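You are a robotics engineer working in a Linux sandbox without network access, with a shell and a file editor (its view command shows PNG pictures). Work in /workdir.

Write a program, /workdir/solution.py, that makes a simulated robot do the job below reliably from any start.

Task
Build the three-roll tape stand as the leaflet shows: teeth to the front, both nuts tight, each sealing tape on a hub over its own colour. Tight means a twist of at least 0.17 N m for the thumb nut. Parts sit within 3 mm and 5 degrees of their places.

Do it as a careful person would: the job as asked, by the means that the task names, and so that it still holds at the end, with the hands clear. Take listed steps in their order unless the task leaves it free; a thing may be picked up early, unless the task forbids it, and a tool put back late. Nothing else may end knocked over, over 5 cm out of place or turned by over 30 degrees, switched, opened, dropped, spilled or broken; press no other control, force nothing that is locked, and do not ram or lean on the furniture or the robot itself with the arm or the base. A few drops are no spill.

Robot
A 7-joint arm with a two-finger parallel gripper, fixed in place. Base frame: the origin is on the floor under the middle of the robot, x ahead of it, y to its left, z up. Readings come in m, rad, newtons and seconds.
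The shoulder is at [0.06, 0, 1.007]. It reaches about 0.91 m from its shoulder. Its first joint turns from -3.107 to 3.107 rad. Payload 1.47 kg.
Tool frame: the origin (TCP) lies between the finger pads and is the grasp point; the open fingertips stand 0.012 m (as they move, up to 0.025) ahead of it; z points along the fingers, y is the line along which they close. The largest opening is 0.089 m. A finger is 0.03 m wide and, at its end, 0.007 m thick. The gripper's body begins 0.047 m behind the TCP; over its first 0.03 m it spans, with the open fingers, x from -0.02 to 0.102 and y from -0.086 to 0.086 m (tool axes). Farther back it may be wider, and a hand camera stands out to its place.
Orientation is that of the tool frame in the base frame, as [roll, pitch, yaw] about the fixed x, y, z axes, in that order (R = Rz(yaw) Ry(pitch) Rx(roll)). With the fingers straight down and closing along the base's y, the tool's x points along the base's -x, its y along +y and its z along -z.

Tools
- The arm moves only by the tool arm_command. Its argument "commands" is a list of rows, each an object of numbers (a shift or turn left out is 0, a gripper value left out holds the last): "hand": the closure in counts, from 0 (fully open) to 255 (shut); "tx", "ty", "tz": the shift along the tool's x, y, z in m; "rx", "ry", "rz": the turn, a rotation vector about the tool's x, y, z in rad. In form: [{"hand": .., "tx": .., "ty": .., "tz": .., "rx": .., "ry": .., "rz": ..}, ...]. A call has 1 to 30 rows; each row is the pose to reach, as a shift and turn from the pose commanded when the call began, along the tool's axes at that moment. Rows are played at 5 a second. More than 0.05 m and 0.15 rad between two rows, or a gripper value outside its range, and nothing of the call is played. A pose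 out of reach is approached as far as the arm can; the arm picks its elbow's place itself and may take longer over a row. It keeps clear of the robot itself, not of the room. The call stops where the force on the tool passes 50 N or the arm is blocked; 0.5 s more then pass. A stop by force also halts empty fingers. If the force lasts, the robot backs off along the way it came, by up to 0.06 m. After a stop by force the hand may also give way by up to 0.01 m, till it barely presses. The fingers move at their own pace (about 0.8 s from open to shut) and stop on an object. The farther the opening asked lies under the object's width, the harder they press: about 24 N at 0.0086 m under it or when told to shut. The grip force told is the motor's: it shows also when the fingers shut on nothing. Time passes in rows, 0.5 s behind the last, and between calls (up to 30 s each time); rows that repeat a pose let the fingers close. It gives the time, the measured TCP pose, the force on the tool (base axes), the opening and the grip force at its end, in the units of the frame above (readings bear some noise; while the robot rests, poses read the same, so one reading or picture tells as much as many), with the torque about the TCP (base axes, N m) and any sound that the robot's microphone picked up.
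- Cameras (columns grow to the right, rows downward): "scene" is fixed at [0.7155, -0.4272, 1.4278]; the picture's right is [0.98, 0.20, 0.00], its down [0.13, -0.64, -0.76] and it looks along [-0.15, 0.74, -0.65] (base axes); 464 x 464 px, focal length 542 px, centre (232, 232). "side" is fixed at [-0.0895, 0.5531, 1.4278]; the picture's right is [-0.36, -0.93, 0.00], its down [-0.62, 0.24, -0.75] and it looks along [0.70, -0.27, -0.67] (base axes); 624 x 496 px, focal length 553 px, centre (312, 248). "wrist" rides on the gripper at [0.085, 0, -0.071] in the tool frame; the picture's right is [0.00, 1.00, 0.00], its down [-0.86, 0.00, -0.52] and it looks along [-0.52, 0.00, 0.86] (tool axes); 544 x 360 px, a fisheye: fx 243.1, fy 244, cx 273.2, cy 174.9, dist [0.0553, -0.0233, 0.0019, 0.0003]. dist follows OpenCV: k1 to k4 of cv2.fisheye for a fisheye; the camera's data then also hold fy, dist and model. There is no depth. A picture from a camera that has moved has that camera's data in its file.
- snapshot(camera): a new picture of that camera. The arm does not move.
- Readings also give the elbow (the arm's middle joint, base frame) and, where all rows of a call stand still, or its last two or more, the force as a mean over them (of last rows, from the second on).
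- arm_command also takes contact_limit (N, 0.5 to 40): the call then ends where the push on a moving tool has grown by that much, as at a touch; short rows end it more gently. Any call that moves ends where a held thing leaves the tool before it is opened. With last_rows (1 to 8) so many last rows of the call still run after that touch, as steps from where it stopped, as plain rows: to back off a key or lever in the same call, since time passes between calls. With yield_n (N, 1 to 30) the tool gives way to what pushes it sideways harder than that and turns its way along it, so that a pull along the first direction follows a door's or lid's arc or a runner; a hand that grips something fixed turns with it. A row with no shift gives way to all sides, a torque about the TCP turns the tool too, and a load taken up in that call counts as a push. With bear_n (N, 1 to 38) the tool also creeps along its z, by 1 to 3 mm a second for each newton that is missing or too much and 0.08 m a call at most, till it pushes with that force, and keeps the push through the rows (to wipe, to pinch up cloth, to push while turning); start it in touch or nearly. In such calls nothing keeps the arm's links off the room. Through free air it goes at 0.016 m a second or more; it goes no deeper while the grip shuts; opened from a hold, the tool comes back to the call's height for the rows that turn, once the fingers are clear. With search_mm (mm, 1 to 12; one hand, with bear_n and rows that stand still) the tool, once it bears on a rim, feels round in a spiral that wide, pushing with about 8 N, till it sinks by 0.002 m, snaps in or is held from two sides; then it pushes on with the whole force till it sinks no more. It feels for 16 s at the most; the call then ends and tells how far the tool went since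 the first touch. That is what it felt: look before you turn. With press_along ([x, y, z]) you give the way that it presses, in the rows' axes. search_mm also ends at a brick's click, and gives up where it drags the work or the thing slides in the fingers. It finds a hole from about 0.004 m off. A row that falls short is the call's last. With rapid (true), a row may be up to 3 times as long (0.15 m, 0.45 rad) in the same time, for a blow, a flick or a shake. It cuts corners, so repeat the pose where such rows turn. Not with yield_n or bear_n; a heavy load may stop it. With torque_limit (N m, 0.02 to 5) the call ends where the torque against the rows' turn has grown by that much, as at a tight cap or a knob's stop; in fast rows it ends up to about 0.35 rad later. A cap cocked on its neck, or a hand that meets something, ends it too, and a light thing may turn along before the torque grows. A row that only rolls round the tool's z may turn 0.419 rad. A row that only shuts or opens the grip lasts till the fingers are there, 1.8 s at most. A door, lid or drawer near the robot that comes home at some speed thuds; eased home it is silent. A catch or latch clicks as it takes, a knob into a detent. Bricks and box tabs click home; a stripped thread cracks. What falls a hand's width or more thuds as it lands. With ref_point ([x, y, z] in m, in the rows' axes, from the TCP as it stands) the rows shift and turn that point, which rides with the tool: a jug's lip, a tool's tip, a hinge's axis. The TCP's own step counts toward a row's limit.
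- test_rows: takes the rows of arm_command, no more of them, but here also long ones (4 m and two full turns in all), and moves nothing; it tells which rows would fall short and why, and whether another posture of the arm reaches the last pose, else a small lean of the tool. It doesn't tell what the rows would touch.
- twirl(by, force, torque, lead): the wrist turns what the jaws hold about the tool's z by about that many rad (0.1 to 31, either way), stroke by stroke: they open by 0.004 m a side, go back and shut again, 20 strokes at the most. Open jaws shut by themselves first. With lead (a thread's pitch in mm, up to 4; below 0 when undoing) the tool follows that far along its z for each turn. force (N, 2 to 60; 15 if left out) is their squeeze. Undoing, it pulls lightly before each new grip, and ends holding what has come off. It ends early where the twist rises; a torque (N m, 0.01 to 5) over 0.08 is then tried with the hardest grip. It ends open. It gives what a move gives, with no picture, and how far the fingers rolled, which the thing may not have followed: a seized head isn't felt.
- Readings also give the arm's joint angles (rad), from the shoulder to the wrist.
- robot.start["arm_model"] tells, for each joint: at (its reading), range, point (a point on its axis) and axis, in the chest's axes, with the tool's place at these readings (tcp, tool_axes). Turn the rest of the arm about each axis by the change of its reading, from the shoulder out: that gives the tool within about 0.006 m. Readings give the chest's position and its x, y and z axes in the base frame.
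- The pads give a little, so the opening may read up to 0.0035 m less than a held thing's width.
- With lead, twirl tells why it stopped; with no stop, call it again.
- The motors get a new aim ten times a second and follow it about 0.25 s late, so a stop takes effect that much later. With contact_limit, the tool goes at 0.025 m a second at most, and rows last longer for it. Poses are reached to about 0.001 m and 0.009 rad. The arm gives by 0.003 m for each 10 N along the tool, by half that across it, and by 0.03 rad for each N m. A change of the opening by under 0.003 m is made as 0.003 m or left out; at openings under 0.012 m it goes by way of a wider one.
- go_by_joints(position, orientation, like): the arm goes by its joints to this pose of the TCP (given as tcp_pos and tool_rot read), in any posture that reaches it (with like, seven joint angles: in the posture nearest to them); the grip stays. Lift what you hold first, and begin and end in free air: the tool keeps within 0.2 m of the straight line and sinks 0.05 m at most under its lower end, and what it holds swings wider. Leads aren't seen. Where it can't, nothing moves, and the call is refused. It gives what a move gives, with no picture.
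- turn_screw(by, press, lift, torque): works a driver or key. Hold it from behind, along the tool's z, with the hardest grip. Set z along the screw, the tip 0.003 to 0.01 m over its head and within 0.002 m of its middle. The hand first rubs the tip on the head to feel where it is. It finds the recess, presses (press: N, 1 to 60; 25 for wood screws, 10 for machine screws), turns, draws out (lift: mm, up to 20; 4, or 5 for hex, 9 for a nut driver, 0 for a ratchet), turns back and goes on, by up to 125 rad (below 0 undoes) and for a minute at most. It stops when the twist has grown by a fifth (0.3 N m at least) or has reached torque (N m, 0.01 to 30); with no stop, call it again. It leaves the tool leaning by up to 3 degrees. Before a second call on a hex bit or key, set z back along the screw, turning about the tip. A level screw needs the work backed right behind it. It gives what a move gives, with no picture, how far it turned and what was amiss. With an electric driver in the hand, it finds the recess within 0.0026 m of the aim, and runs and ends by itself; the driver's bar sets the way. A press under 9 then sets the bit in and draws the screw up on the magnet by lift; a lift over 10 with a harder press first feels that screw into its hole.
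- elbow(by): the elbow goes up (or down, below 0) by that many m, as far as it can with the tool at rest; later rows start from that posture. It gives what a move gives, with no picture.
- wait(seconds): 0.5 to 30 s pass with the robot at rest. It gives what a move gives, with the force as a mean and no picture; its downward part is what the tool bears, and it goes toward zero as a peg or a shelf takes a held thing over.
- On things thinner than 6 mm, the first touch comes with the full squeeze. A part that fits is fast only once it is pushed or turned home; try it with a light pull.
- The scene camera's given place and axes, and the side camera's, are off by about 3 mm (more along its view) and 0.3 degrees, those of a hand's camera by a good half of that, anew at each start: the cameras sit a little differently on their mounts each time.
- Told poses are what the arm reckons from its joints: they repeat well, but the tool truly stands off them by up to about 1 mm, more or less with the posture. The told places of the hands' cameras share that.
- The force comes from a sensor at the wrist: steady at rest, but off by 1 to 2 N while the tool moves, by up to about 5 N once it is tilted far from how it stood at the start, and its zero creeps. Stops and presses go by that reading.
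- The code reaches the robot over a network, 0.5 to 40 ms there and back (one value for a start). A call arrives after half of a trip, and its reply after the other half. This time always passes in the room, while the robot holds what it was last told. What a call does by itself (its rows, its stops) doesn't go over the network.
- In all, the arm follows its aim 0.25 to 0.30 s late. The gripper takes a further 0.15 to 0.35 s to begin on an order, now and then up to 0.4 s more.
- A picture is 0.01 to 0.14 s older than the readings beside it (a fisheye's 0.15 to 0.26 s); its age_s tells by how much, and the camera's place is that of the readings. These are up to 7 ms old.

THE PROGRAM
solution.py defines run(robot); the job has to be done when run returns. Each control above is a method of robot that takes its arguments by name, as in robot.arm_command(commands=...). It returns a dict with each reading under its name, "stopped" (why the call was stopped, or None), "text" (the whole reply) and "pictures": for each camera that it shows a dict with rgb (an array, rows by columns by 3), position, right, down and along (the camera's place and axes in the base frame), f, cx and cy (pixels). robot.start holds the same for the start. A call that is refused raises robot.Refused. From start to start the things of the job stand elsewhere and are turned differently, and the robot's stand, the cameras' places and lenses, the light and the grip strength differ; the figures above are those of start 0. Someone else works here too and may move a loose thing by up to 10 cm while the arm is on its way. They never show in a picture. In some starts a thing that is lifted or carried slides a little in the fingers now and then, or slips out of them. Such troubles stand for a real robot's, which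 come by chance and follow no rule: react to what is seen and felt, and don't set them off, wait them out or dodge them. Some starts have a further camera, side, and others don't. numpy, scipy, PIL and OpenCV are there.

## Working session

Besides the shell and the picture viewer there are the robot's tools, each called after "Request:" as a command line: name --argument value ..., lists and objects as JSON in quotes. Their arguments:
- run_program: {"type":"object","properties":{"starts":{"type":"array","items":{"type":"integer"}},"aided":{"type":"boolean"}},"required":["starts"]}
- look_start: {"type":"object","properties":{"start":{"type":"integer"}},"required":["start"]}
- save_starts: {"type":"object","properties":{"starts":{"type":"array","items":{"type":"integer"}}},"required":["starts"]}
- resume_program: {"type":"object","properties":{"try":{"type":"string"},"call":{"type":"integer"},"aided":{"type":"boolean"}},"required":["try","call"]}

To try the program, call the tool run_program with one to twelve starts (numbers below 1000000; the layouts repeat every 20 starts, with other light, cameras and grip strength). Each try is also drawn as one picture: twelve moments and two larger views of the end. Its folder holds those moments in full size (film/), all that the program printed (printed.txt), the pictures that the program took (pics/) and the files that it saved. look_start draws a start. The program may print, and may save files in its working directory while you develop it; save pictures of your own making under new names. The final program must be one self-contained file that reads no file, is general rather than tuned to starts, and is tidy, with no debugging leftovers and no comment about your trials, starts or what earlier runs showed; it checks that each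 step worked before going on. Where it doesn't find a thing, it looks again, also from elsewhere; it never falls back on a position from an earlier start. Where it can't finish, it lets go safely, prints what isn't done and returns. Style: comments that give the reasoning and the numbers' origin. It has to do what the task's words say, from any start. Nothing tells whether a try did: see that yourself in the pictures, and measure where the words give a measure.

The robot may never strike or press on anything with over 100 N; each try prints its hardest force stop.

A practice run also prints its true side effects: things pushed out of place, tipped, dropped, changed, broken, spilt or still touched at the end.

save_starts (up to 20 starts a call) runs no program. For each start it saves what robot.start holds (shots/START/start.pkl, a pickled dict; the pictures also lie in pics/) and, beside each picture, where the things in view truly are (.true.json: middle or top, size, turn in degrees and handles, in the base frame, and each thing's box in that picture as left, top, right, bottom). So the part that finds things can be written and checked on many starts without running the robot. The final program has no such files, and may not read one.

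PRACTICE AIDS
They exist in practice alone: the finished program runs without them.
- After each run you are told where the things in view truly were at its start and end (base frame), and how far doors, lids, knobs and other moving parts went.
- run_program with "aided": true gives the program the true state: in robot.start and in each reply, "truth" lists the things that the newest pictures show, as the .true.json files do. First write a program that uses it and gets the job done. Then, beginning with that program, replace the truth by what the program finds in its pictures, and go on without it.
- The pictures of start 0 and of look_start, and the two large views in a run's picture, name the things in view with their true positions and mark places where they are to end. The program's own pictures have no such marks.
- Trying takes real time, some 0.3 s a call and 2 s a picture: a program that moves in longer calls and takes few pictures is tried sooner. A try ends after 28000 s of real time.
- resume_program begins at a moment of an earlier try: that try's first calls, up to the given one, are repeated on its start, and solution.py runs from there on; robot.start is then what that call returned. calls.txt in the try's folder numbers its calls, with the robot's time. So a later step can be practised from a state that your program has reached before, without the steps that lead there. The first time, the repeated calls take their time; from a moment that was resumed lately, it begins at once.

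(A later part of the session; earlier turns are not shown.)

```bash
cd /workdir && cat src/c_vision.py src/d_arm.py
```

```text
# ---------------------------------------------------------------- seeing

class View:
    """A wrist picture. `mount` corrects the camera's told pose and is shared by all views."""

    def __init__(self, picture, tool, width, mount):
        self.rgb = picture["rgb"]
        self.smooth = cv2.GaussianBlur(self.rgb.astype(np.float32), (0, 0), 0.7)
        self.tool, self.width, self.mount = tool, width, mount
        self.fingers = fingers_shape(round(width), round(width), 1.5)
        self.heeded = np.ones(self.rgb.shape[:2], np.float32)
        self.told = frame(1000 * np.array(picture["position"]), [picture[k] for k in ("right", "down", "along")])
        self.focal = np.array([picture["f"], picture["fy"]])
        self.centre = np.array([picture["cx"], picture["cy"]]) - 0.5  # OpenCV counts from a pixel's middle
        self.dist = np.r_[np.asarray(picture["dist"])[::-1], 1.0]

    @property
    def camera(self):
        return self.told @ self.mount

    def project(self, points, camera=None):
        """Pixels of points, by OpenCV's fisheye model."""
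        local = place(inv(self.camera if camera is None else camera), points)
        radius = np.hypot(local[..., 0], local[..., 1]) + 1e-9
        angle = np.arctan2(radius, local[..., 2]).clip(max=1.5)
        scale = angle * np.polyval(self.dist, angle ** 2) / radius
        return self.centre + self.focal * local[..., :2] * scale[..., None]

    def in_frame(self, pixels):
        """Inside the lens's circle and above the gripper's body, which fills the last 45 rows."""
        rows = pixels[..., 1]
        return ((np.linalg.norm(pixels - self.centre, axis=-1) < 1.05 * self.focal[0])
                & (rows > 4) & (rows < len(self.rgb) - 48))

    def sees(self, points, others=()):
        """Which points are in the frame and hidden neither by the fingers nor by other parts."""
        seen = self.in_frame(self.project(points))
        for shape, pose in [(self.fingers, self.tool), *others]:
            back = inv(pose)
            seen[seen] = ~shape.hides(place(back, self.camera[:3, 3]), place(back, points[seen]))
        return seen

    def outline(self, shape, pose, others=()):
        """Points and tangents, in the shape's own frame, of its edges that show here."""
        points, tangents = shape.outline(place(inv(pose), self.camera[:3, 3]))
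        if shape.name == "pads":
            return points, tangents
        seen = self.sees(place(pose, points), others)
        columns, rows = self.project(place(pose, points[seen])).round().astype(int).T
        seen[seen] = self.heeded[rows, columns] > 0
        return points[seen], tangents[seen]

    def without(self, others):
        """This view, but heedless of the edges that the other things account for."""
        view = copy.copy(self)
        view.heeded = self.heeded.copy()
        for shape, pose in others:
            points, tangents = self.outline(shape, pose, [other for other in others if other[1] is not pose])
            ends = self.project(place(pose, np.stack([points - 2.5 * tangents, points + 2.5 * tangents], 1)))
            cv2.polylines(view.heeded, list(ends.round().astype(np.int32)), False, 0, 2)
        return view

    def sample(self, pixels, picture=None):
        pixels = pixels.astype(np.float32)
        return cv2.remap(self.smooth if picture is None else picture, pixels[..., 0], pixels[..., 1], cv2.INTER_CUBIC)

    def match(self, shape, pose, reach, others=()):
        """Looks across each visible model edge, `reach` pixels each way, for an edge in the picture.

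        Returns the model points, the normals and pixels of what was found, and weights from 0 to 1.
        """
        points, tangents = self.outline(shape, pose, others)
        if not len(points):
            return points, np.zeros((0, 2)), np.zeros((0, 2)), np.zeros(0)
        pixels = self.project(place(pose, points))
        along = unit(self.project(place(pose, points + 0.1 * tangents)) - pixels)
        normals = along[:, ::-1] * (1, -1)
        offsets = np.arange(-reach - 1, reach + 1.01, 0.25)
        across = pixels[:, None] + normals[:, None] * offsets[:, None]
        strips = [self.sample(across + k * along[:, None]) for k in (-1.2, 0, 1.2)]
        profile = np.mean(strips, 0)
        level = profile.mean(2)[:, 2:-2] + 25
        slope = np.linalg.norm(profile[:, 4:] - profile[:, :-4], axis=2)
        # An edge that merely crosses the model's changes the picture along it as well.
        drift = np.linalg.norm(strips[2] - strips[0], axis=2)[:, 2:-2] / 2.4
        contrast = (slope - drift).clip(0) / level * self.sample(across, self.heeded)[:, 2:-2].clip(0, 1)
        weight = (contrast ** 2 / (contrast ** 2 + 0.045 ** 2))[:, 1:-1]
        peak = (slope[:, 1:-1] >= slope[:, 2:]) & (slope[:, 1:-1] >= slope[:, :-2])
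        offsets = offsets[3:-3]
        merit = peak * weight * (0.6 + contrast[:, 1:-1].clip(max=0.4)) * np.exp(-(offsets / reach) ** 2)
        i, best = np.arange(len(points)), merit.argmax(1)
        a, b, c = slope[i, best], slope[i, best + 1], slope[i, best + 2]
        found = offsets[best] + 0.125 * ((a - c) / np.minimum(a - 2 * b + c, -1e-6)).clip(-1, 1)
        return points, normals, pixels + normals * found[:, None], (peak * weight)[i, best]

    def misses(self, pose, matches, camera=None):
        """How many pixels the matched model points lie beside their edges."""
        points, normals, found, _ = matches
        return ((self.project(place(pose, points), camera) - found) * normals).sum(1)

    def edge_map(self, centre, half, cell):
        """Edge directions (complex, by doubled angles) on a level square, and the weight of each cell."""
        ticks = np.arange(-half, half + 1) * cell
        xs, ys = np.meshgrid(ticks, ticks)
        points = centre + np.dstack([xs, ys, 0 * xs])
        pixels = self.project(points)
        tone = np.log(self.sample(pixels).clip(0) + 25)
        dx, dy = (cv2.Sobel(tone, cv2.CV_32F, *order, scale=0.125) for order in ((1, 0), (0, 1)))
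        sight = points - self.camera[:3, 3]
        footprint = np.linalg.norm(sight, axis=2) / self.focal[0]
        faint = 0.06 * np.minimum(cell / footprint, 1.5)
        edges = -((dx + 1j * dy) ** 2).sum(2) / ((dx * dx + dy * dy).sum(2) + faint ** 2)
        coarse = points[::3, ::3]
        seen = self.sees(coarse.reshape(-1, 3)).reshape(coarse.shape[:2]).astype(np.uint8)
        seen = cv2.resize(cv2.erode(seen, np.ones((2, 2))), xs.shape, interpolation=cv2.INTER_NEAREST)
        # Near and steep views show a level edge best.
        return edges * self.sample(pixels, self.heeded), seen * (unit(sight)[..., 2] / footprint) ** 2

    def tint(self, points):
        """The summed colour, less its grey, at those of the points that show. Glare adds nothing to it."""
        points = points[self.sees(points)]
        if not len(points):
            return np.zeros(3)
        colours = self.sample(self.project(points)[None])[0]
        return (colours - colours.mean(1, keepdims=True)).sum(0)


@functools.lru_cache(maxsize=None)
def leans(shape):
    """The ways a shape can lean on something, so far apart that some corner's height differs by 9 mm.

    Half of the spins are enough, since the other half are lookalikes.
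    """
    kept, profiles = [], np.full((1, len(shape.corners)), np.inf)
    for tilt, spin in itertools.product(range(0, 181 // len(shape.flips), 2), [0] if shape.round else range(0, 180, 2)):
        lean = turn(Y, tilt * DEG) @ turn(Z, spin * DEG)
        heights = (shape.corners - shape.corners.mean(0)) @ lean[2, :3]
        if np.ptp(heights) < 100 and abs(profiles - heights).max(1).min() > min(9, shape.radius / 4):
            kept.append(lean)
            profiles = np.vstack([profiles, heights])
    return kept


def search(views, shape, lies, centre, radius, rise, count, cell, spins=None):
    """The likeliest poses of a shape that lies in one of the given ways, its foot up to `rise` over `centre`.

    The views' edges are pooled in level layers, two cells apart. For each lie and spin, the roughly
    level edges that show from above are then summed over all places at once.
    """
    size = int(shape.radius / cell) + 2
    half, storeys = int(radius / cell) + size, int(rise / (2 * cell)) + 1
    side = 2 * half + 1
    templates = []
    for lie in lies:
        lie = shift(z=-shape.span(lie)[0]) @ lie
        outline, directions = shape.outline(place(inv(lie), 1e5 * Z))
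        upright = shape.round and abs(lie[2, 2]) > 0.999
        for spin in spins or ([SAME] if upright else yaws(min(2.2 * cell / shape.radius / DEG, 20))):
            rest = spin @ lie
            points, tangents = place(rest, outline), directions @ rest[:3, :3].T
            x, y, z = np.round(points / (cell, cell, 2 * cell)).astype(int).T
            bins = np.round(np.arctan2(tangents[:, 1], tangents[:, 0]) * 8 / np.pi).astype(int) % 8
            entries = np.unique((((z * side + y + size) * side + x + size) * 8 + bins)[abs(tangents[:, 2]) < 0.7])
            templates.append((rest, np.column_stack([entries % 8, entries // 8])))
    used = {layer for _, entries in templates for layer in entries[:, 1] // side ** 2}
    responses = np.zeros((8, max(used) + storeys + 1, side, side), np.int16)
    for layer in {layer + storey for layer in used for storey in range(storeys)}:
        maps = [view.edge_map(centre + 2 * cell * layer * Z, half, cell) for view in views]
        edges = sum(edges * weight for edges, weight in maps) / (sum(weight for _, weight in maps) + 1e-9)
        for k in range(8):
            responses[k, layer] = 30 * cv2.GaussianBlur((edges * np.exp(-0.25j * np.pi * k)).real, (0, 0), 0.6)
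    responses = responses.reshape(8, -1)
    found = []
    for rest, entries in templates:
        score = np.zeros(storeys * side * side, np.int16)
        for k, offset in entries.tolist():
            score += responses[k, offset:offset + len(score)]
        score = score.reshape(storeys, side, side)[:, :-2 * size, :-2 * size]
        best = score.max(0)
        peaks = np.argwhere(best == cv2.dilate(best, np.ones((7, 7))))
        for y, x in peaks[np.argsort(-best[tuple(peaks.T)])[:count // len(templates) + 2]]:
            step = cell * np.array([x + size - half, y + size - half, 2 * score[:, y, x].argmax()])
            found.append((best[y, x] / np.sqrt(len(entries)), shift(*centre + step) @ rest))
    poses = []
    for _, pose in sorted(found, key=lambda entry: -entry[0]):
        offsets = (shape.offset(pose, other) for other in poses)
        if not any(np.linalg.norm(step) < 10 and angle < 20 * DEG for step, angle in offsets):
            poses.append(pose)
        if len(poses) == count:
            break
    return poses


def adjust(misses, weights, amounts, reach):
    """One robust Gauss-Newton step; the amounts are in units of their own uncertainty.

    Returns the new amounts and the support: the share of the visible edges that the pictures bear out.
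    """
    now, ones = misses(amounts), np.eye(len(amounts))
    slopes = np.column_stack([(misses(amounts + 1e-3 * e) - now) / 1e-3 for e in ones])
    step = np.zeros(len(amounts))
    for _ in range(6):
        # Cauchy weights; neighbouring samples err alike, so each counts as good to a pixel only.
        trust = weights / (1 + ((now + slopes @ step) / (0.3 * reach)) ** 2)
        step = -np.linalg.solve(slopes.T @ (slopes * trust[:, None]) + ones, slopes.T @ (now * trust) + amounts)
    return amounts + step, np.mean(weights * np.exp(-((now + slopes @ step) / 0.9) ** 2))


def refine(views, shape, pose, spread, others=(), reaches=(4, 2.5, 1.5, 1.5), axes=None):
    """Fits a pose to the edges in the views, and returns it with its support.

    `spread` says how far the given pose may be off (mm and rad, 0 for not at all) along and about
    the axes of the pose `axes`; these are the base frame's, at the part's origin, if left out.
    """
    axes = spot(pose) if axes is None else axes
    spread = np.asarray(spread, float)
    free = np.eye(6)[spread > 0] * spread
    amounts, support = np.zeros(len(free)), 0.0

    def moved(by):
        return axes @ nudge(by @ free) @ inv(axes) @ pose

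    def misses(by):
        return np.concatenate([view.misses(moved(by), match) for view, match in zip(views, matches)])

    for reach in reaches:
        matches = [view.match(shape, moved(amounts), reach, others) for view in views]
        weights = np.concatenate([match[3] for match in matches])
        if len(weights) < 15:
            return pose, 0.0
        amounts, support = adjust(misses, weights, amounts, reach)
    return moved(amounts), support * len(weights) / (len(weights) + 8 * len(views))  # a few edges prove little


def best_of(views, shape, poses, spread, others, reach=4):
    """The pose that the views bear out best, refined from the given ones, and its support."""
    rough = [refine(views, shape, pose, spread, others, (reach, 4, 2.5)) for pose in poses]
    fine = [refine(views, shape, pose @ alike, spread, others, (4, 2.5, 1.5, 1.5))
            for pose, _ in sorted(rough, key=lambda fit: -fit[1])[:4] for alike in shape.lookalikes]
    return max(fine, key=lambda fit: fit[1])


def calibrate(views, base):
    """Finds how the camera truly sits on the gripper from views of the base and of the finger pads.

    Sets the views' shared mount, and returns the base's pose and its support.
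    """
    mount = views[0].mount
    seen = [refine([view], BASE, base, (5, 5, 3, 0.01, 0.01, 0.03), reaches=(7, 5, 3, 2, 1.5))[0] for view in views]
    on_base = [view.match(BASE, pose, 1.5) for view, pose in zip(views, seen)]
    # How far off may be: the mount, the base (the desk is level), and in each view the told
    # pose of the tool and the fingers, which have play along their closing line.
    spread = np.array([(2, 2, 2, 0.004, 0.004, 0.004), (10, 10, 10, 0, 0, 0.05)]
                      + [(0.3, 0.3, 0.3, 0.0005, 0.0005, 0.0005), (0, 0.6, 0, 0, 0, 0)] * len(views))
    amounts = np.zeros(np.count_nonzero(spread))

    def unpack(by):
        steps = spread.copy()
        steps[spread > 0] *= by
        return [nudge(step) for step in steps]

    def misses(by):
        seat, moved, *errors = unpack(by)
        return np.concatenate(
            [view.misses(base @ moved, match, view.tool @ error @ inv(view.tool) @ view.told @ seat)
             for view, match, error in zip(views, on_base, errors[::2])]
            + [view.misses(view.tool @ play, match, view.told @ seat)
               for view, match, play in zip(views, on_pads, errors[1::2])])

    for reach in (8, 5, 3, 2, 1.5, 1.5):
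        on_pads = [view.match(pads_shape(view.width), view.tool @ play, reach)
                   for view, play in zip(views, unpack(amounts)[3::2])]
        weights = np.concatenate([match[3] for match in on_base + on_pads])
        amounts, support = adjust(misses, weights, amounts, reach)
        mount[:] = unpack(amounts)[0]
    return base @ unpack(amounts)[1], support

# ---------------------------------------------------------------- the arm

class Arm:
    """The robot's controls in mm, and a model of its joints to choose postures by."""

    def __init__(self, robot):
        self.robot = robot
        model = robot.start["arm_model"]
        chest = frame(1000 * np.array(robot.start["chest position"]), robot.start["chest axes"])
        self.at, self.limits = np.array(model["at"]), np.array(model["range"])
        self.limits[3, 0] = 0.2  # the robot keeps its elbow bent by 0.3 rad or so
        self.pivots = place(chest, 1000 * np.array(model["point"]))
        self.axes = unit(np.array(model["axis"])) @ chest[:3, :3].T
        self.modelled = chest @ frame(1000 * np.array(model["tcp"]), model["tool_axes"])
        self.shoulder = self.pivots[0]
        self.mount = np.eye(4)
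        self.read(robot.start)

    def read(self, reply):
        self.pose = shift(*1000 * np.array(reply["tcp_pos"]))
        self.pose[:3, :3] = Rotation.from_euler("xyz", reply["tool_rot"]).as_matrix()
        self.aim = self.pose
        self.width = 1000 * reply["width"]
        self.force, self.torque = np.array(reply["ft_force"]), np.array(reply["wrist_torque"])
        self.joints = np.array(reply["joint angles"])
        self.stopped = reply["stopped"]
        return reply

    def reckon(self, joints):
        """The tool's pose at these joint angles, and how each joint shifts and turns it."""
        pose, axes, pivots = np.eye(4), [], []
        for angle, pivot, axis in zip(joints - self.at, self.pivots, self.axes):
            axes.append(pose[:3, :3] @ axis)
            pivots.append(place(pose, pivot))
            pose = pose @ shift(*pivot) @ turn(axis, angle) @ shift(*-pivot)
        pose = pose @ self.modelled
        return pose, np.hstack([np.cross(axes, pose[:3, 3] - pivots), axes]).T

    def solve(self, goal, joints):
        """Joint angles near the given ones that reach the goal; the third, the elbow's swivel, stays."""
        scale = np.repeat((1 / 300, 1), 3)  # a turn counts as its sweep at a forearm's length
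        for _ in range(25):
            pose, slopes = self.reckon(joints)
            miss = (gap(pose, goal).reshape(2, 3) @ pose[:3, :3].T).ravel() * scale
            if np.linalg.norm(miss) < 2e-3:
                return (joints + np.pi) % (2 * np.pi) - np.pi
            slopes = slopes * scale[:, None] * (1, 1, 0, 1, 1, 1, 1)
            step = slopes.T @ np.linalg.solve(slopes @ slopes.T + 1e-3 * np.eye(6), miss)
            joints = joints + step / max(1, abs(step).max() / 0.6)
        return None

    def strain(self, joints):
        """Grows near the joints' ends, as the elbow leaves its place on top, and as the wrist straightens."""
        if joints is None:
            return np.inf
        room = np.minimum(joints - self.limits[:, 0], self.limits[:, 1] - joints)
        if room.min() < 0.1:
            return np.inf
        return (12 * ((0.7 - room).clip(0) ** 2).sum() + joints[2] ** 2 + 0.1 * joints[4] ** 2
                + 6 * max(0.5 - abs(joints[5]), 0) ** 2)

    def posture(self, goal, then=(), near=False, bound=np.inf):
        """The easiest joint angles at the goal, from which the poses `then` follow; and their strain.

        With `near`, the way from the present angles counts as well. A strain over `bound` is of no interest.
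        """
        azimuth = self.azimuth(goal)
        # The fingers and the wrist, 250 mm behind them, have to keep off the robot's own column.
        if min(self.reach(pose @ shift(z=-back)) for pose in (goal, *then) for back in (0, 250)) < 190:
            return None, np.inf
        twists = (0, -1.5, 1.5) if goal[2, 2] > -0.8 else (0,)
        seeds = [np.array([azimuth - swivel / 2, 0.2, swivel, 1.3, twist, 1.0, azimuth - heading(goal)])
                 for swivel in (0, -0.5, 0.5, -1.0, 1.0) for twist in twists]
        best, least = None, bound
        for seed in seeds + near * [self.joints]:
            if seed[2] ** 2 > least:
                continue
            chain = [self.solve(goal, seed)]
            for pose in then:
                if chain[-1] is not None:
                    joints = self.solve(pose, chain[-1])
                    chain.append(joints if joints is None or abs(joints - chain[-1]).max() < 1.5 else None)
            strain = max(map(self.strain, chain))
            if near and strain < least:
                strain += 0.05 * ((chain[0] - self.joints) ** 2).sum()
            if strain < least:
                best, least = chain[0], strain
        return best, np.inf if best is None else least

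    def azimuth(self, pose):
        return np.arctan2(*(pose[:3, 3] - self.shoulder)[1::-1])

    def reach(self, pose):
        return np.linalg.norm((pose[:3, 3] - self.shoulder)[:2])

    def travel(self, goal, then=()):
        """Goes by the joints through free air, in stages that keep within 20 mm of the straight line."""
        end, _ = self.posture(goal, then, near=True)
        if end is None:
            raise Trouble("a pose is out of reach")
        start, origin = self.joints, self.pose[:3, 3]
        stray = np.linalg.norm(self.reckon((start + end) / 2)[0][:3, 3] - (origin + goal[:3, 3]) / 2)
        stages = int(np.sqrt(stray / 20)) + 1
        for share in np.arange(1, stages + 1) / stages:
            like = start + share * (end - start)
            stage = goal if share == 1 else self.reckon(like)[0]
            on_line = shift(*origin + share * (goal[:3, 3] - origin) - stage[:3, 3]) @ stage
            reached = self.strain(self.solve(on_line, like)) < np.inf
            stage = on_line if reached else shift(z=max(on_line[2, 3] - stage[2, 3], 0)) @ stage
            try:
                self.read(self.robot.go_by_joints(
                    position=(stage[:3, 3] / 1000).tolist(), like=like.tolist(),
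                    orientation=Rotation.from_matrix(stage[:3, :3]).as_euler("xyz").tolist()))
            except self.robot.Refused:
                self.move(stage)
            if self.stopped:
                raise Trouble(f"the arm was stopped on its way: {self.stopped}")

    def play(self, poses, opening=None, **options):
        """Plays one row for each pose."""
        rows = []
        for pose in poses:
            step = gap(self.aim, pose) / np.repeat((1000, 1), 3)
            rows.append(dict(zip(("tx", "ty", "tz", "rx", "ry", "rz"), step.round(4).tolist())))
            if opening is not None:
                rows[-1]["hand"] = round(np.clip(255 * (1 - opening / 89.5), 0, 255))
        reply = self.read(self.robot.arm_command(commands=rows, **options))
        # Rows count from the pose commanded, which the motors only meet to 1 mm and 0.009 rad.
        off = gap(poses[-1], self.pose)
        if not self.stopped and np.linalg.norm(off[:3]) < 1.5 and np.linalg.norm(off[3:]) < 0.012:
            self.aim = poses[-1]
        return reply

    def line(self, goal, pace):
        step = gap(self.aim, goal)
        n = int(max(np.linalg.norm(step[:3]) / pace, np.linalg.norm(step[3:]) / 0.1)) + 1
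        return [self.aim @ nudge(step * k / n) for k in range(1, n + 1)]

    def move(self, goal, pace=25.0, opening=None, within=6.0):
        """Goes straight to the goal, `pace` mm a row."""
        poses = self.line(goal, pace) + [goal]
        for first in range(0, len(poses), 30):
            self.play(poses[first:first + 30], opening)
            if self.stopped:
                raise Trouble(f"the arm was stopped: {self.stopped}")
        if np.linalg.norm(gap(goal, self.pose)[:3]) > within:
            raise Trouble("the arm fell short")

    def feel(self, goal, limit=4.0):
        """Goes slowly toward the goal till something pushes back. Returns the mm that were left.

        The force reads 1 to 2 N off while the tool moves, so only a touch that recurs counts.
        """
        left, zero, way = np.inf, self.force, unit(goal[:3, 3] - self.pose[:3, 3])
        for _ in range(5):
            self.play((self.line(goal, 3.0) + [goal])[:30], contact_limit=limit)
            before, left = left, np.linalg.norm(goal[:3, 3] - self.pose[:3, 3])
            if left < 1.5 or before - left < 1.5 or (zero - self.force) @ way > limit:
                break
        return left

    def jaws(self, opening):
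        self.play([self.aim], opening)

    def rest(self):
        """Waits half a second for fresh readings."""
        aim = self.aim
        self.read(self.robot.wait(seconds=0.5))
        self.aim = aim

    def look(self):
        self.rest()  # a picture is up to 0.26 s old
        return View(self.robot.snapshot(camera="wrist")["pictures"]["wrist"], self.pose, self.width, self.mount)
```

```bash
cd /workdir && cat src/e_job.py src/f_grasps.py
```

```text
# ---------------------------------------------------------------- knowing where things are

class Part:
    def __init__(self, shape, pose, lost=False):
        self.shape, self.pose = shape, pose
        self.lost = lost      # it has to be searched for
        self.plain = 0.33     # the least support that confirms it; a part that is absent gets up to 0.25
        self.failures = 0     # tries to take it that came to nothing
        self.decoys = []      # poses where it seemed to be, but wasn't
        self.fast = False     # the nuts hold it to the base, so it can't have gone anywhere
        self.tight = False


def settled(shape, pose):
    """The pose laid exactly level if it is within 1.5 mm of that; a round part is spun so that its y is level."""
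    if shape.round:
        pose = pose @ turn(Z, np.arctan2(-pose[2, 1], -pose[2, 0]))
    for lie, flip in itertools.product(shape.lies, shape.flips):
        up = pose[:3, :3] @ (lie @ flip)[2, :3]
        if np.linalg.norm(up - Z) * shape.radius < 1.5:
            return spot(pose) @ turn(np.cross(up, Z), 1.0) @ inv(spot(pose)) @ pose
    return pose


def sits(shape, pose, seat):
    """Inside the task's 3 mm and 5 degrees by what the camera may err; and fully down."""
    step, angle = shape.offset(seat, pose)
    return np.linalg.norm(step) < 2.6 and abs(step[2]) < 2 and angle < 3.5 * DEG


class Bench:
    """The things on the desk, and the looks that keep their poses up to date."""

    def __init__(self, robot):
        self.arm = Arm(robot)
        self.parts, self.base, self.holder, self.leaflet = [], None, None, None
        self.held, self.grip = None, None  # the part in the fingers, and its pose in the tool frame
        self.desk = DESK

    def of(self, shape):
        return [part for part in self.parts if part.shape is shape]

    def others(self, *parts):
        return [(other.shape, other.pose) for other in self.parts if other not in parts and not other.lost]

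    def riders(self, carrier):
        """The parts that lie on the base or on a holder."""
        if carrier.shape not in STANDING:
            return []
        return [part for part in self.parts if part.shape not in STANDING and part is not self.held and not part.lost
                and carrier.shape.clearance(place(inv(carrier.pose), [[*part.pose[:2, 3], self.desk + 2]])) < 0]

    def update(self, part, pose):
        for rider in self.riders(part):
            rider.pose = pose @ inv(part.pose) @ rider.pose
        part.pose, part.lost = pose, False

    # ------------------------------------------------------------ moving about

    def aloft(self, tool, load=np.inf):
        """The pose straight above, 25 mm clear of everything and of the finished stand's 90 mm.

        `load` is the height of the foot of a part that is yet to be taken there.
        """
        hand = hand_shape(18, 89)
        top = max([self.desk + 90] + [shape.span(pose)[1] for shape, pose in self.others(self.held, self.leaflet)])
        lowest = min(hand.span(tool)[0], self.held.shape.span(tool @ self.grip)[0] if self.held else load)
        tool = shift(z=max(top + 25 - lowest, 0)) @ tool
        while self.leaflet and separation(hand, tool, LEAFLET, self.leaflet.pose) < 10:
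            tool = shift(z=20) @ tool  # the leaflet leans back, so there is more room higher up
        return tool

    def rise(self):
        if self.aloft(self.arm.pose)[2, 3] > self.arm.pose[2, 3] + 3:
            self.arm.move(self.aloft(self.arm.aim), within=25)

    def go(self, goal, then=(), opening=None):
        """Up, across and down to the goal, in a posture from which the poses `then` can follow."""
        self.rise()
        self.arm.travel(self.aloft(goal), [goal, *then])
        self.arm.move(goal, opening=opening)

    def look(self):
        view = self.arm.look()
        if self.held:
            self.held.pose = view.tool @ self.grip
        return view

    def look_at(self, point, yaw, lean, distance, opening=89):
        """A view of the point, shifted in or out if the arm needs it. `yaw` counts from outward."""
        arm = self.arm
        outward = shift(*point) @ turn(Z, arm.azimuth(shift(*point)))
        for shifted in np.arange(0, 400, 40) * (1 if arm.reach(outward) < 500 else -1):
            tool = self.aloft(outward @ shift(shifted) @ turn(Z, yaw * DEG) @ DOWN
                              @ turn(Y, lean * DEG) @ shift(15, 0, -distance))
            if arm.posture(tool)[1] < 6:
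                break
        self.go(tool, opening=None if self.held else opening)
        return self.look()

    def circle(self, pose, distance=110):
        """Three views of a place from all round."""
        return [self.look_at((*pose[:2, 3], self.desk + 30), yaw, lean, distance, opening)
                for yaw, lean, opening in ((-115, 8, 89), (0, 31, 50), (115, 8, 89))]

    def overview(self, again):
        """Views of all the desk within reach, from about the height where the arm starts."""
        views = []
        for azimuth in (-20, 35, 70) if again else (-40, 10, 55):
            point = place(shift(*self.arm.shoulder[:2], self.desk) @ turn(Z, azimuth * DEG), (600 - 50 * again) * X)
            views.append(self.look_at(point, 0, 33, 370))
        return views

    # ------------------------------------------------------------ finding

    def whole(self, carrier):
        """A standing thing and its riders as one shape, and the other things."""
        riders = self.riders(carrier)
        shape = Shape(carrier.shape.name, lookalikes=carrier.shape.lookalikes[1:]).add(carrier.shape)
        for rider in riders:
            shape.add(rider.shape, inv(carrier.pose) @ rider.pose)
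        return shape if riders else carrier.shape, self.others(carrier, *riders)

    def spy_standing(self, part, views, centre, radius):
        """Searches the views for a thing that stands on the desk, among the edges of no known thing."""
        shape, others = self.whole(part)
        views = [view.without(others) for view in views]
        poses = search(views, shape, [SAME], np.array([*centre[:2, 3], self.desk]), radius, 0, 8, 2.5)
        return best_of(views, shape, poses, (4, 4, 1, 0, 0, 0.05), others)

    def spy(self, part, views, centre, radius, leaning):
        """Like spy_standing, but a part may lie on anything up to the plates' tops, level or `leaning`."""
        if part.shape in STANDING:
            return self.spy_standing(part, views, centre, radius)
        shape, views = part.shape, [view.without(self.others(part)) for view in views]
        best = part.pose, 0.0
        for lies, cell in [(shape.lies, 3.0), (leans(shape), min(4.0, shape.radius / 6))][:1 + leaning]:
            poses = search(views, shape, lies, np.array([*centre[:2, 3], self.desk]), radius, 70, 60, cell)
            # One view alone can't tell a part from a chance likeness nearer or farther along its rays.
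            poses = [pose for pose in poses if sum(view.in_frame(view.project(pose[:3, 3])) for view in views) > 1
                     and self.could_lie(part, pose, 9)]
            if poses:
                pose, support = best_of(views, shape, poses[:25], (4, 4, 4, 0.1, 0.1, 0.1), self.others(part), 7)
                if support > best[1] and self.could_lie(part, pose, 4):
                    best = settled(shape, pose), support
            if best[1] > 0.6:
                break
        return best

    def fits_in(self, part, pose, margin, *but):
        """Whether the part would keep this margin from the desk and from other things."""
        return part.shape.span(pose)[0] - self.desk > min(margin, -1) and all(
            separation(part.shape, pose, shape, at) > margin for shape, at in self.others(part, *but))

    def could_lie(self, part, pose, slack):
        """Whether the pose is near the kit, neither inside a thing nor afloat, and not a known decoy."""
        hollow = [self.base, *self.of(RACK), *self.of({HUB: TAPE, TAPE: HUB}.get(part.shape))]  # modelled as solid
        gaps = [separation(part.shape, pose, shape, at) for shape, at in self.others(part)]
        away = min(shape.clearance(place(inv(at), [pose[:3, 3]])) for shape, at in self.others(part, self.leaflet))
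        # It may rest on another part that is lost too.
        borne = any(other.lost for other in self.parts if other is not part)
        return (away < 180 and (borne or min(part.shape.span(pose)[0] - self.desk, *gaps) < slack)
                and self.fits_in(part, pose, -slack, *hollow)
                and all(apart(pose, decoy) > 8 for decoy in part.decoys))

    def stays(self, part, views):
        """Whether the views show the part at its pose, and no worse than at any pose a little off."""
        if part.fast:
            return True
        others, shape = self.others(part), part.shape
        _, support = refine(views, shape, part.pose, (0.5, 0.5, 0.5, 0, 0, 0.004), others, (2.5, 1.5, 1.5))
        spread = (2, 2, 1, 0, 0, 0.02) if shape in STANDING else (2, 2, 2, 0.04, 0.04, 0.04)
        fits = [refine(views, shape, shift(z=height) @ part.pose, spread, others, (6, 4, 2.5, 1.5))
                for height in (0, 4, 8)]
        pose, best = max(fits, key=lambda fit: fit[1])
        part.lost = best < part.plain or (support < 0.85 * best and not sits(shape, pose, part.pose))
        return not part.lost

    def review(self, views, centre):
        """Checks the things round a place, since one that fell or was moved may have taken others with it."""
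        near = [part for part in self.parts if not part.lost and part is not self.leaflet and part is not self.held
                and apart(part.pose, centre) < 50 + part.shape.radius]
        for part in sorted(near, key=lambda part: part.shape not in STANDING):
            if part.shape not in STANDING:
                self.stays(part, views)
            elif not self.refit(part, views, 3):
                pose, support = self.spy_standing(part, views, part.pose, 120)
                if support > part.plain:
                    self.update(part, pose)

    def find(self, part):
        """Searches round where the part was last, then all over the desk; only a close look counts.

        A weak find is taken only after the search elsewhere has brought nothing better.
        """
        last, decoys = part.pose, part.decoys
        guess, finds = last, []
        for attempt in range(6):
            views = self.circle(guess)
            self.review(views, guess)
            if attempt == 0 and not decoys and self.stays(part, views):
                return views
            pose, support = self.spy(part, views, guess, 100, leaning=True)
            if apart(pose, guess) < 70 or support < 0.3:
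                finds.append((support + 0.15 * (support > 0.2 and apart(pose, last) < 3), support, pose, views))
                merit, support, best, views = max(finds, key=lambda find: find[0])
                if merit > max(0.42 - 0.05 * attempt, 0.3):
                    part.plain, part.decoys = min(0.33, 0.6 * support), decoys  # it may show but faintly in this light
                    self.update(part, best)
                    return views
                part.decoys = part.decoys + [pose]
                pose, _ = self.spy(part, self.overview(len(finds) % 2 == 0), last, 300, leaning=len(finds) > 1)
            guess = pose
        part.decoys = []
        raise Trouble(f"the {part.shape.name} is nowhere to be seen")

    def refit(self, part, views, spread=2.0):
        """Follows a resting part from its last pose, if the views bear it out there."""
        pose, support = refine(views, part.shape, part.pose, (spread, spread, 1.0, 0, 0, spread / 100),
                               self.others(part), (6, 4, 2.5, 1.5, 1.5) if spread > 2 else (3, 2, 1.5))
        if support > part.plain:
            self.update(part, pose)
        return support > part.plain

    def track(self, part, views, spread=2.0):
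        if not self.refit(part, views, spread):
            part.lost = True
            raise Trouble(f"the {part.shape.name} is not where it was")

    def survey(self):
        """Finds the base, calibrates the camera on it, then finds the holders with their parts, and the nuts."""
        views = self.overview(False)
        self.base = Part(BASE, self.nowhere())
        close = self.discover(self.base, [], views, shift(*self.arm.shoulder) @ shift(300), 650)
        self.base.pose, _ = calibrate(close, self.base.pose)
        self.desk = self.base.pose[2, 3]
        patch = np.array(list(itertools.product((-7, 0, 7), AXLE_Y + np.array([-9, 0, 9]), [BASE_TOP])))
        patches = [sum(view.tint(place(self.base.pose @ shift(x), patch)) for view in close) for x in BAYS]
        views += close
        for holder, places in STATIONS:
            station = Part(holder, self.nowhere())
            parts = [Part(shape, station.pose @ pose) for shape, pose in places]
            close = self.discover(station, parts, views, self.base.pose, 450)
            for part in parts:
                poses = [part.pose @ alike for alike in part.shape.lookalikes]
                part.pose, support = best_of(close, part.shape, poses, (2, 2, 1, 0, 0, 0.02), self.others(part))
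                part.lost = support < part.plain
            views += close
        self.holder = self.of(HOLDER)[0]
        self.note_leaflet(views)
        for _ in range(2):
            nut = Part(NUT, self.base.pose)
            nut.pose, support = self.spy_standing(nut, views, self.base.pose, 400)
            nut.lost = support < nut.plain
            self.parts.append(nut)
        return patches, views

    def note_leaflet(self, views):
        """Adds the leaflet, which faces the robot, as an obstacle if it stands near the base."""
        leaflet = Part(LEAFLET, self.base.pose)
        facing = [turn(Z, self.arm.azimuth(leaflet.pose) + angle * DEG) for angle in range(-160, -19, 2)]
        poses = search(views, LEAFLET, [SAME], leaflet.pose[:3, 3], 300, 0, 20, 3.0, facing)
        # Its long level edges leave its place along them open.
        poses = [pose @ shift(x) for pose in poses for x in (-12, 0, 12)]
        leaflet.pose, support = best_of(views, LEAFLET, poses, (8, 8, 1, 0, 0, 0.03), self.others())
        if support > 0.3:
            self.leaflet = leaflet
            self.parts.append(leaflet)

    def nowhere(self):
        """A place for things that are yet to be found: behind the robot."""
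        return shift(-1000, 0, self.desk)

    def discover(self, carrier, riders, views, centre, radius):
        """Finds a thing that stands on the desk, with the parts on it. Returns the close views that confirm it."""
        self.parts += [carrier, *riders]
        for again in (False, True):
            if again:
                views += self.overview(True)
            pose, _ = self.spy_standing(carrier, views, centre, radius)
            close = self.circle(pose)
            shape, others = self.whole(carrier)
            pose, support = best_of(close, shape, [pose], (5, 5, 3, 0, 0, 0.05), others)
            if support > 0.25:
                self.update(carrier, pose)
                return close
        raise Trouble(f"the {carrier.shape.name} is nowhere to be seen")


# ---------------------------------------------------------------- how each part is handled

Grasp = namedtuple("Grasp", "cost pose width opening")  # the tool's pose in the part's frame
Way = namedtuple("Way", "grasp start end")              # the part's poses as taken and as put

# fitting: grasps that serve at its seat. turning: any others, to lay it down in one of the `rests`.
# looks: heights over the seat, the first for the approach. fall: from how high it drops in by itself,
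# or 0 if it has to be guided all the way. release: how far the fingers have room to open there.
Handling = namedtuple("Handling", "fitting turning rests looks fall release")


def pinch(cost, at, lean, width, inset, play=14):
    """Pads that take a thing `width` thick at the origin of `at`, closing along that frame's y.

    The camera's side faces its x and rises with `lean`. The origin lies `inset` mm inside the
    pads: from the side edge away from the camera (15 is the middle), and from their tip.
    """
    pose = at @ DOWN @ turn(Y, lean * DEG) @ shift(15 - inset[0], 0, inset[1] - tip_reach(width))
    return Grasp(cost, pose, width, width + play)


def all_round(shape, at, width):
    """Grasps from every direction about one closing line; shallow ones cost more."""
    grasps = [pinch(1 - min(side, 30 - side, tip) / 12, at @ face, lean, width, (side, tip))
              for face in ([SAME] if shape.round else [SAME, ABOUT]) for lean in range(0, 360, 15)
              for side, tip in ((15, 12), (8, 8), (22, 8), (15, 5), (3.5, 3.5), (26.5, 3.5))]
    return [grasp for grasp in grasps if separation(BODY, grasp.pose, shape, SAME) > 5]


def handlings():
    across = turn(Z, np.pi / 2)
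    # A pad is 30 mm wide and so is a bay: between the plates, only the corner of a leaning pad has room.
    plate = [pinch(abs(lean) / 20, shift(0, 2, 42) @ across @ face, lean, 12, (15, 14))
             for face in (SAME, ABOUT) for lean in (0, 12, 24, 45, 58)]
    rod = [pinch(cost + abs(x) / 42, inv(TIPPED) @ shift(x), lean, 8, inset, 12) for x in BAYS
           for cost, lean, inset in ((0, 45, (7.5, 7.5)), (1.2, 45, (4.2, 4.2)), (1.4, 15, (7, 4.2)))]
    bar = [pinch(cost, shift(z=4) @ face, lean, 20, inset) for face in (SAME, ABOUT)
           for cost, lean, inset in ((0, 25, (11, 4.8)), (0.6, 0, (15, 2.5)), (1.5, 45, (2, 2)))]
    nut = [pinch(0, SAME, 0, 24, (15, 4), 16)]
    # A hub is taken by its flange, since the barrel has to enter the tape's core.
    hub = [pinch(abs(lean - 30) / 30 + (12 - depth) / 8, shift(z=12.75), lean, 31,
                 (depth * np.sin(lean * DEG) + (1 if lean > 0 else 29), depth * np.cos(lean * DEG)))
           for lean in (30, 45, 60, -30) for depth in (12, 7)]
    # A roll turns by a right angle in the hand, which can lean 60 degrees one way and, for the
    # camera, 30 the other. The pads' corner that ends lowest goes 9 mm past the roll's axis.
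    roll = [pinch((17 - height) / -10 + 1, shift(9, 0, height), 60, 58, (30, 0), 12) for height in (7, 10, 13, 16)]
    on_end = [ROLLED, inv(ROLLED)]
    return {
        PLATE: Handling(plate, all_round(PLATE, shift(0, 2, 30) @ across, 12)
                        + all_round(PLATE, shift(0, 9, 28) @ ROLLED @ turn(Y, np.pi / 2), 56),
                        [SAME, *on_end, TIPPED, inv(TIPPED)], (45, 14, 11), 0, 12),
        ROD: Handling(rod, [grasp for x in (-50, -25, 0, 25, 50) for grasp in
                            (pinch(abs(x) / 30 + (12 - tip) / 10, inv(TIPPED) @ shift(x), lean, 8, (15, tip))
                             for lean in (0, 25) for tip in (12, 5.5, 2))],
                      [TIPPED], (45, 28, 19), 12.5, 8),
        BAR: Handling(bar, all_round(BAR, shift(z=4), 20) + all_round(BAR, shift(0, 3, 4) @ ROLLED, 8),
                      [SAME, TIPPED, inv(TIPPED), *on_end], (50, 25, 22), 0, 7),
        NUT: Handling(nut, all_round(NUT, SAME, 24), [SAME, TIPPED], (40, 12, 9), 0, 10),
        HUB: Handling(hub, all_round(HUB, shift(z=-2), 24) + all_round(HUB, shift(z=12.75), 31),
                      [HUB.lies[1]], (55, 38, 27), 17, 9),
        TAPE: Handling([], all_round(TAPE, SAME, 58), [], (), 0, 10),
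        ROLL: Handling(roll, all_round(ROLL, SAME, 58), [], (55, 40, 22), 16, 8),
    }
```

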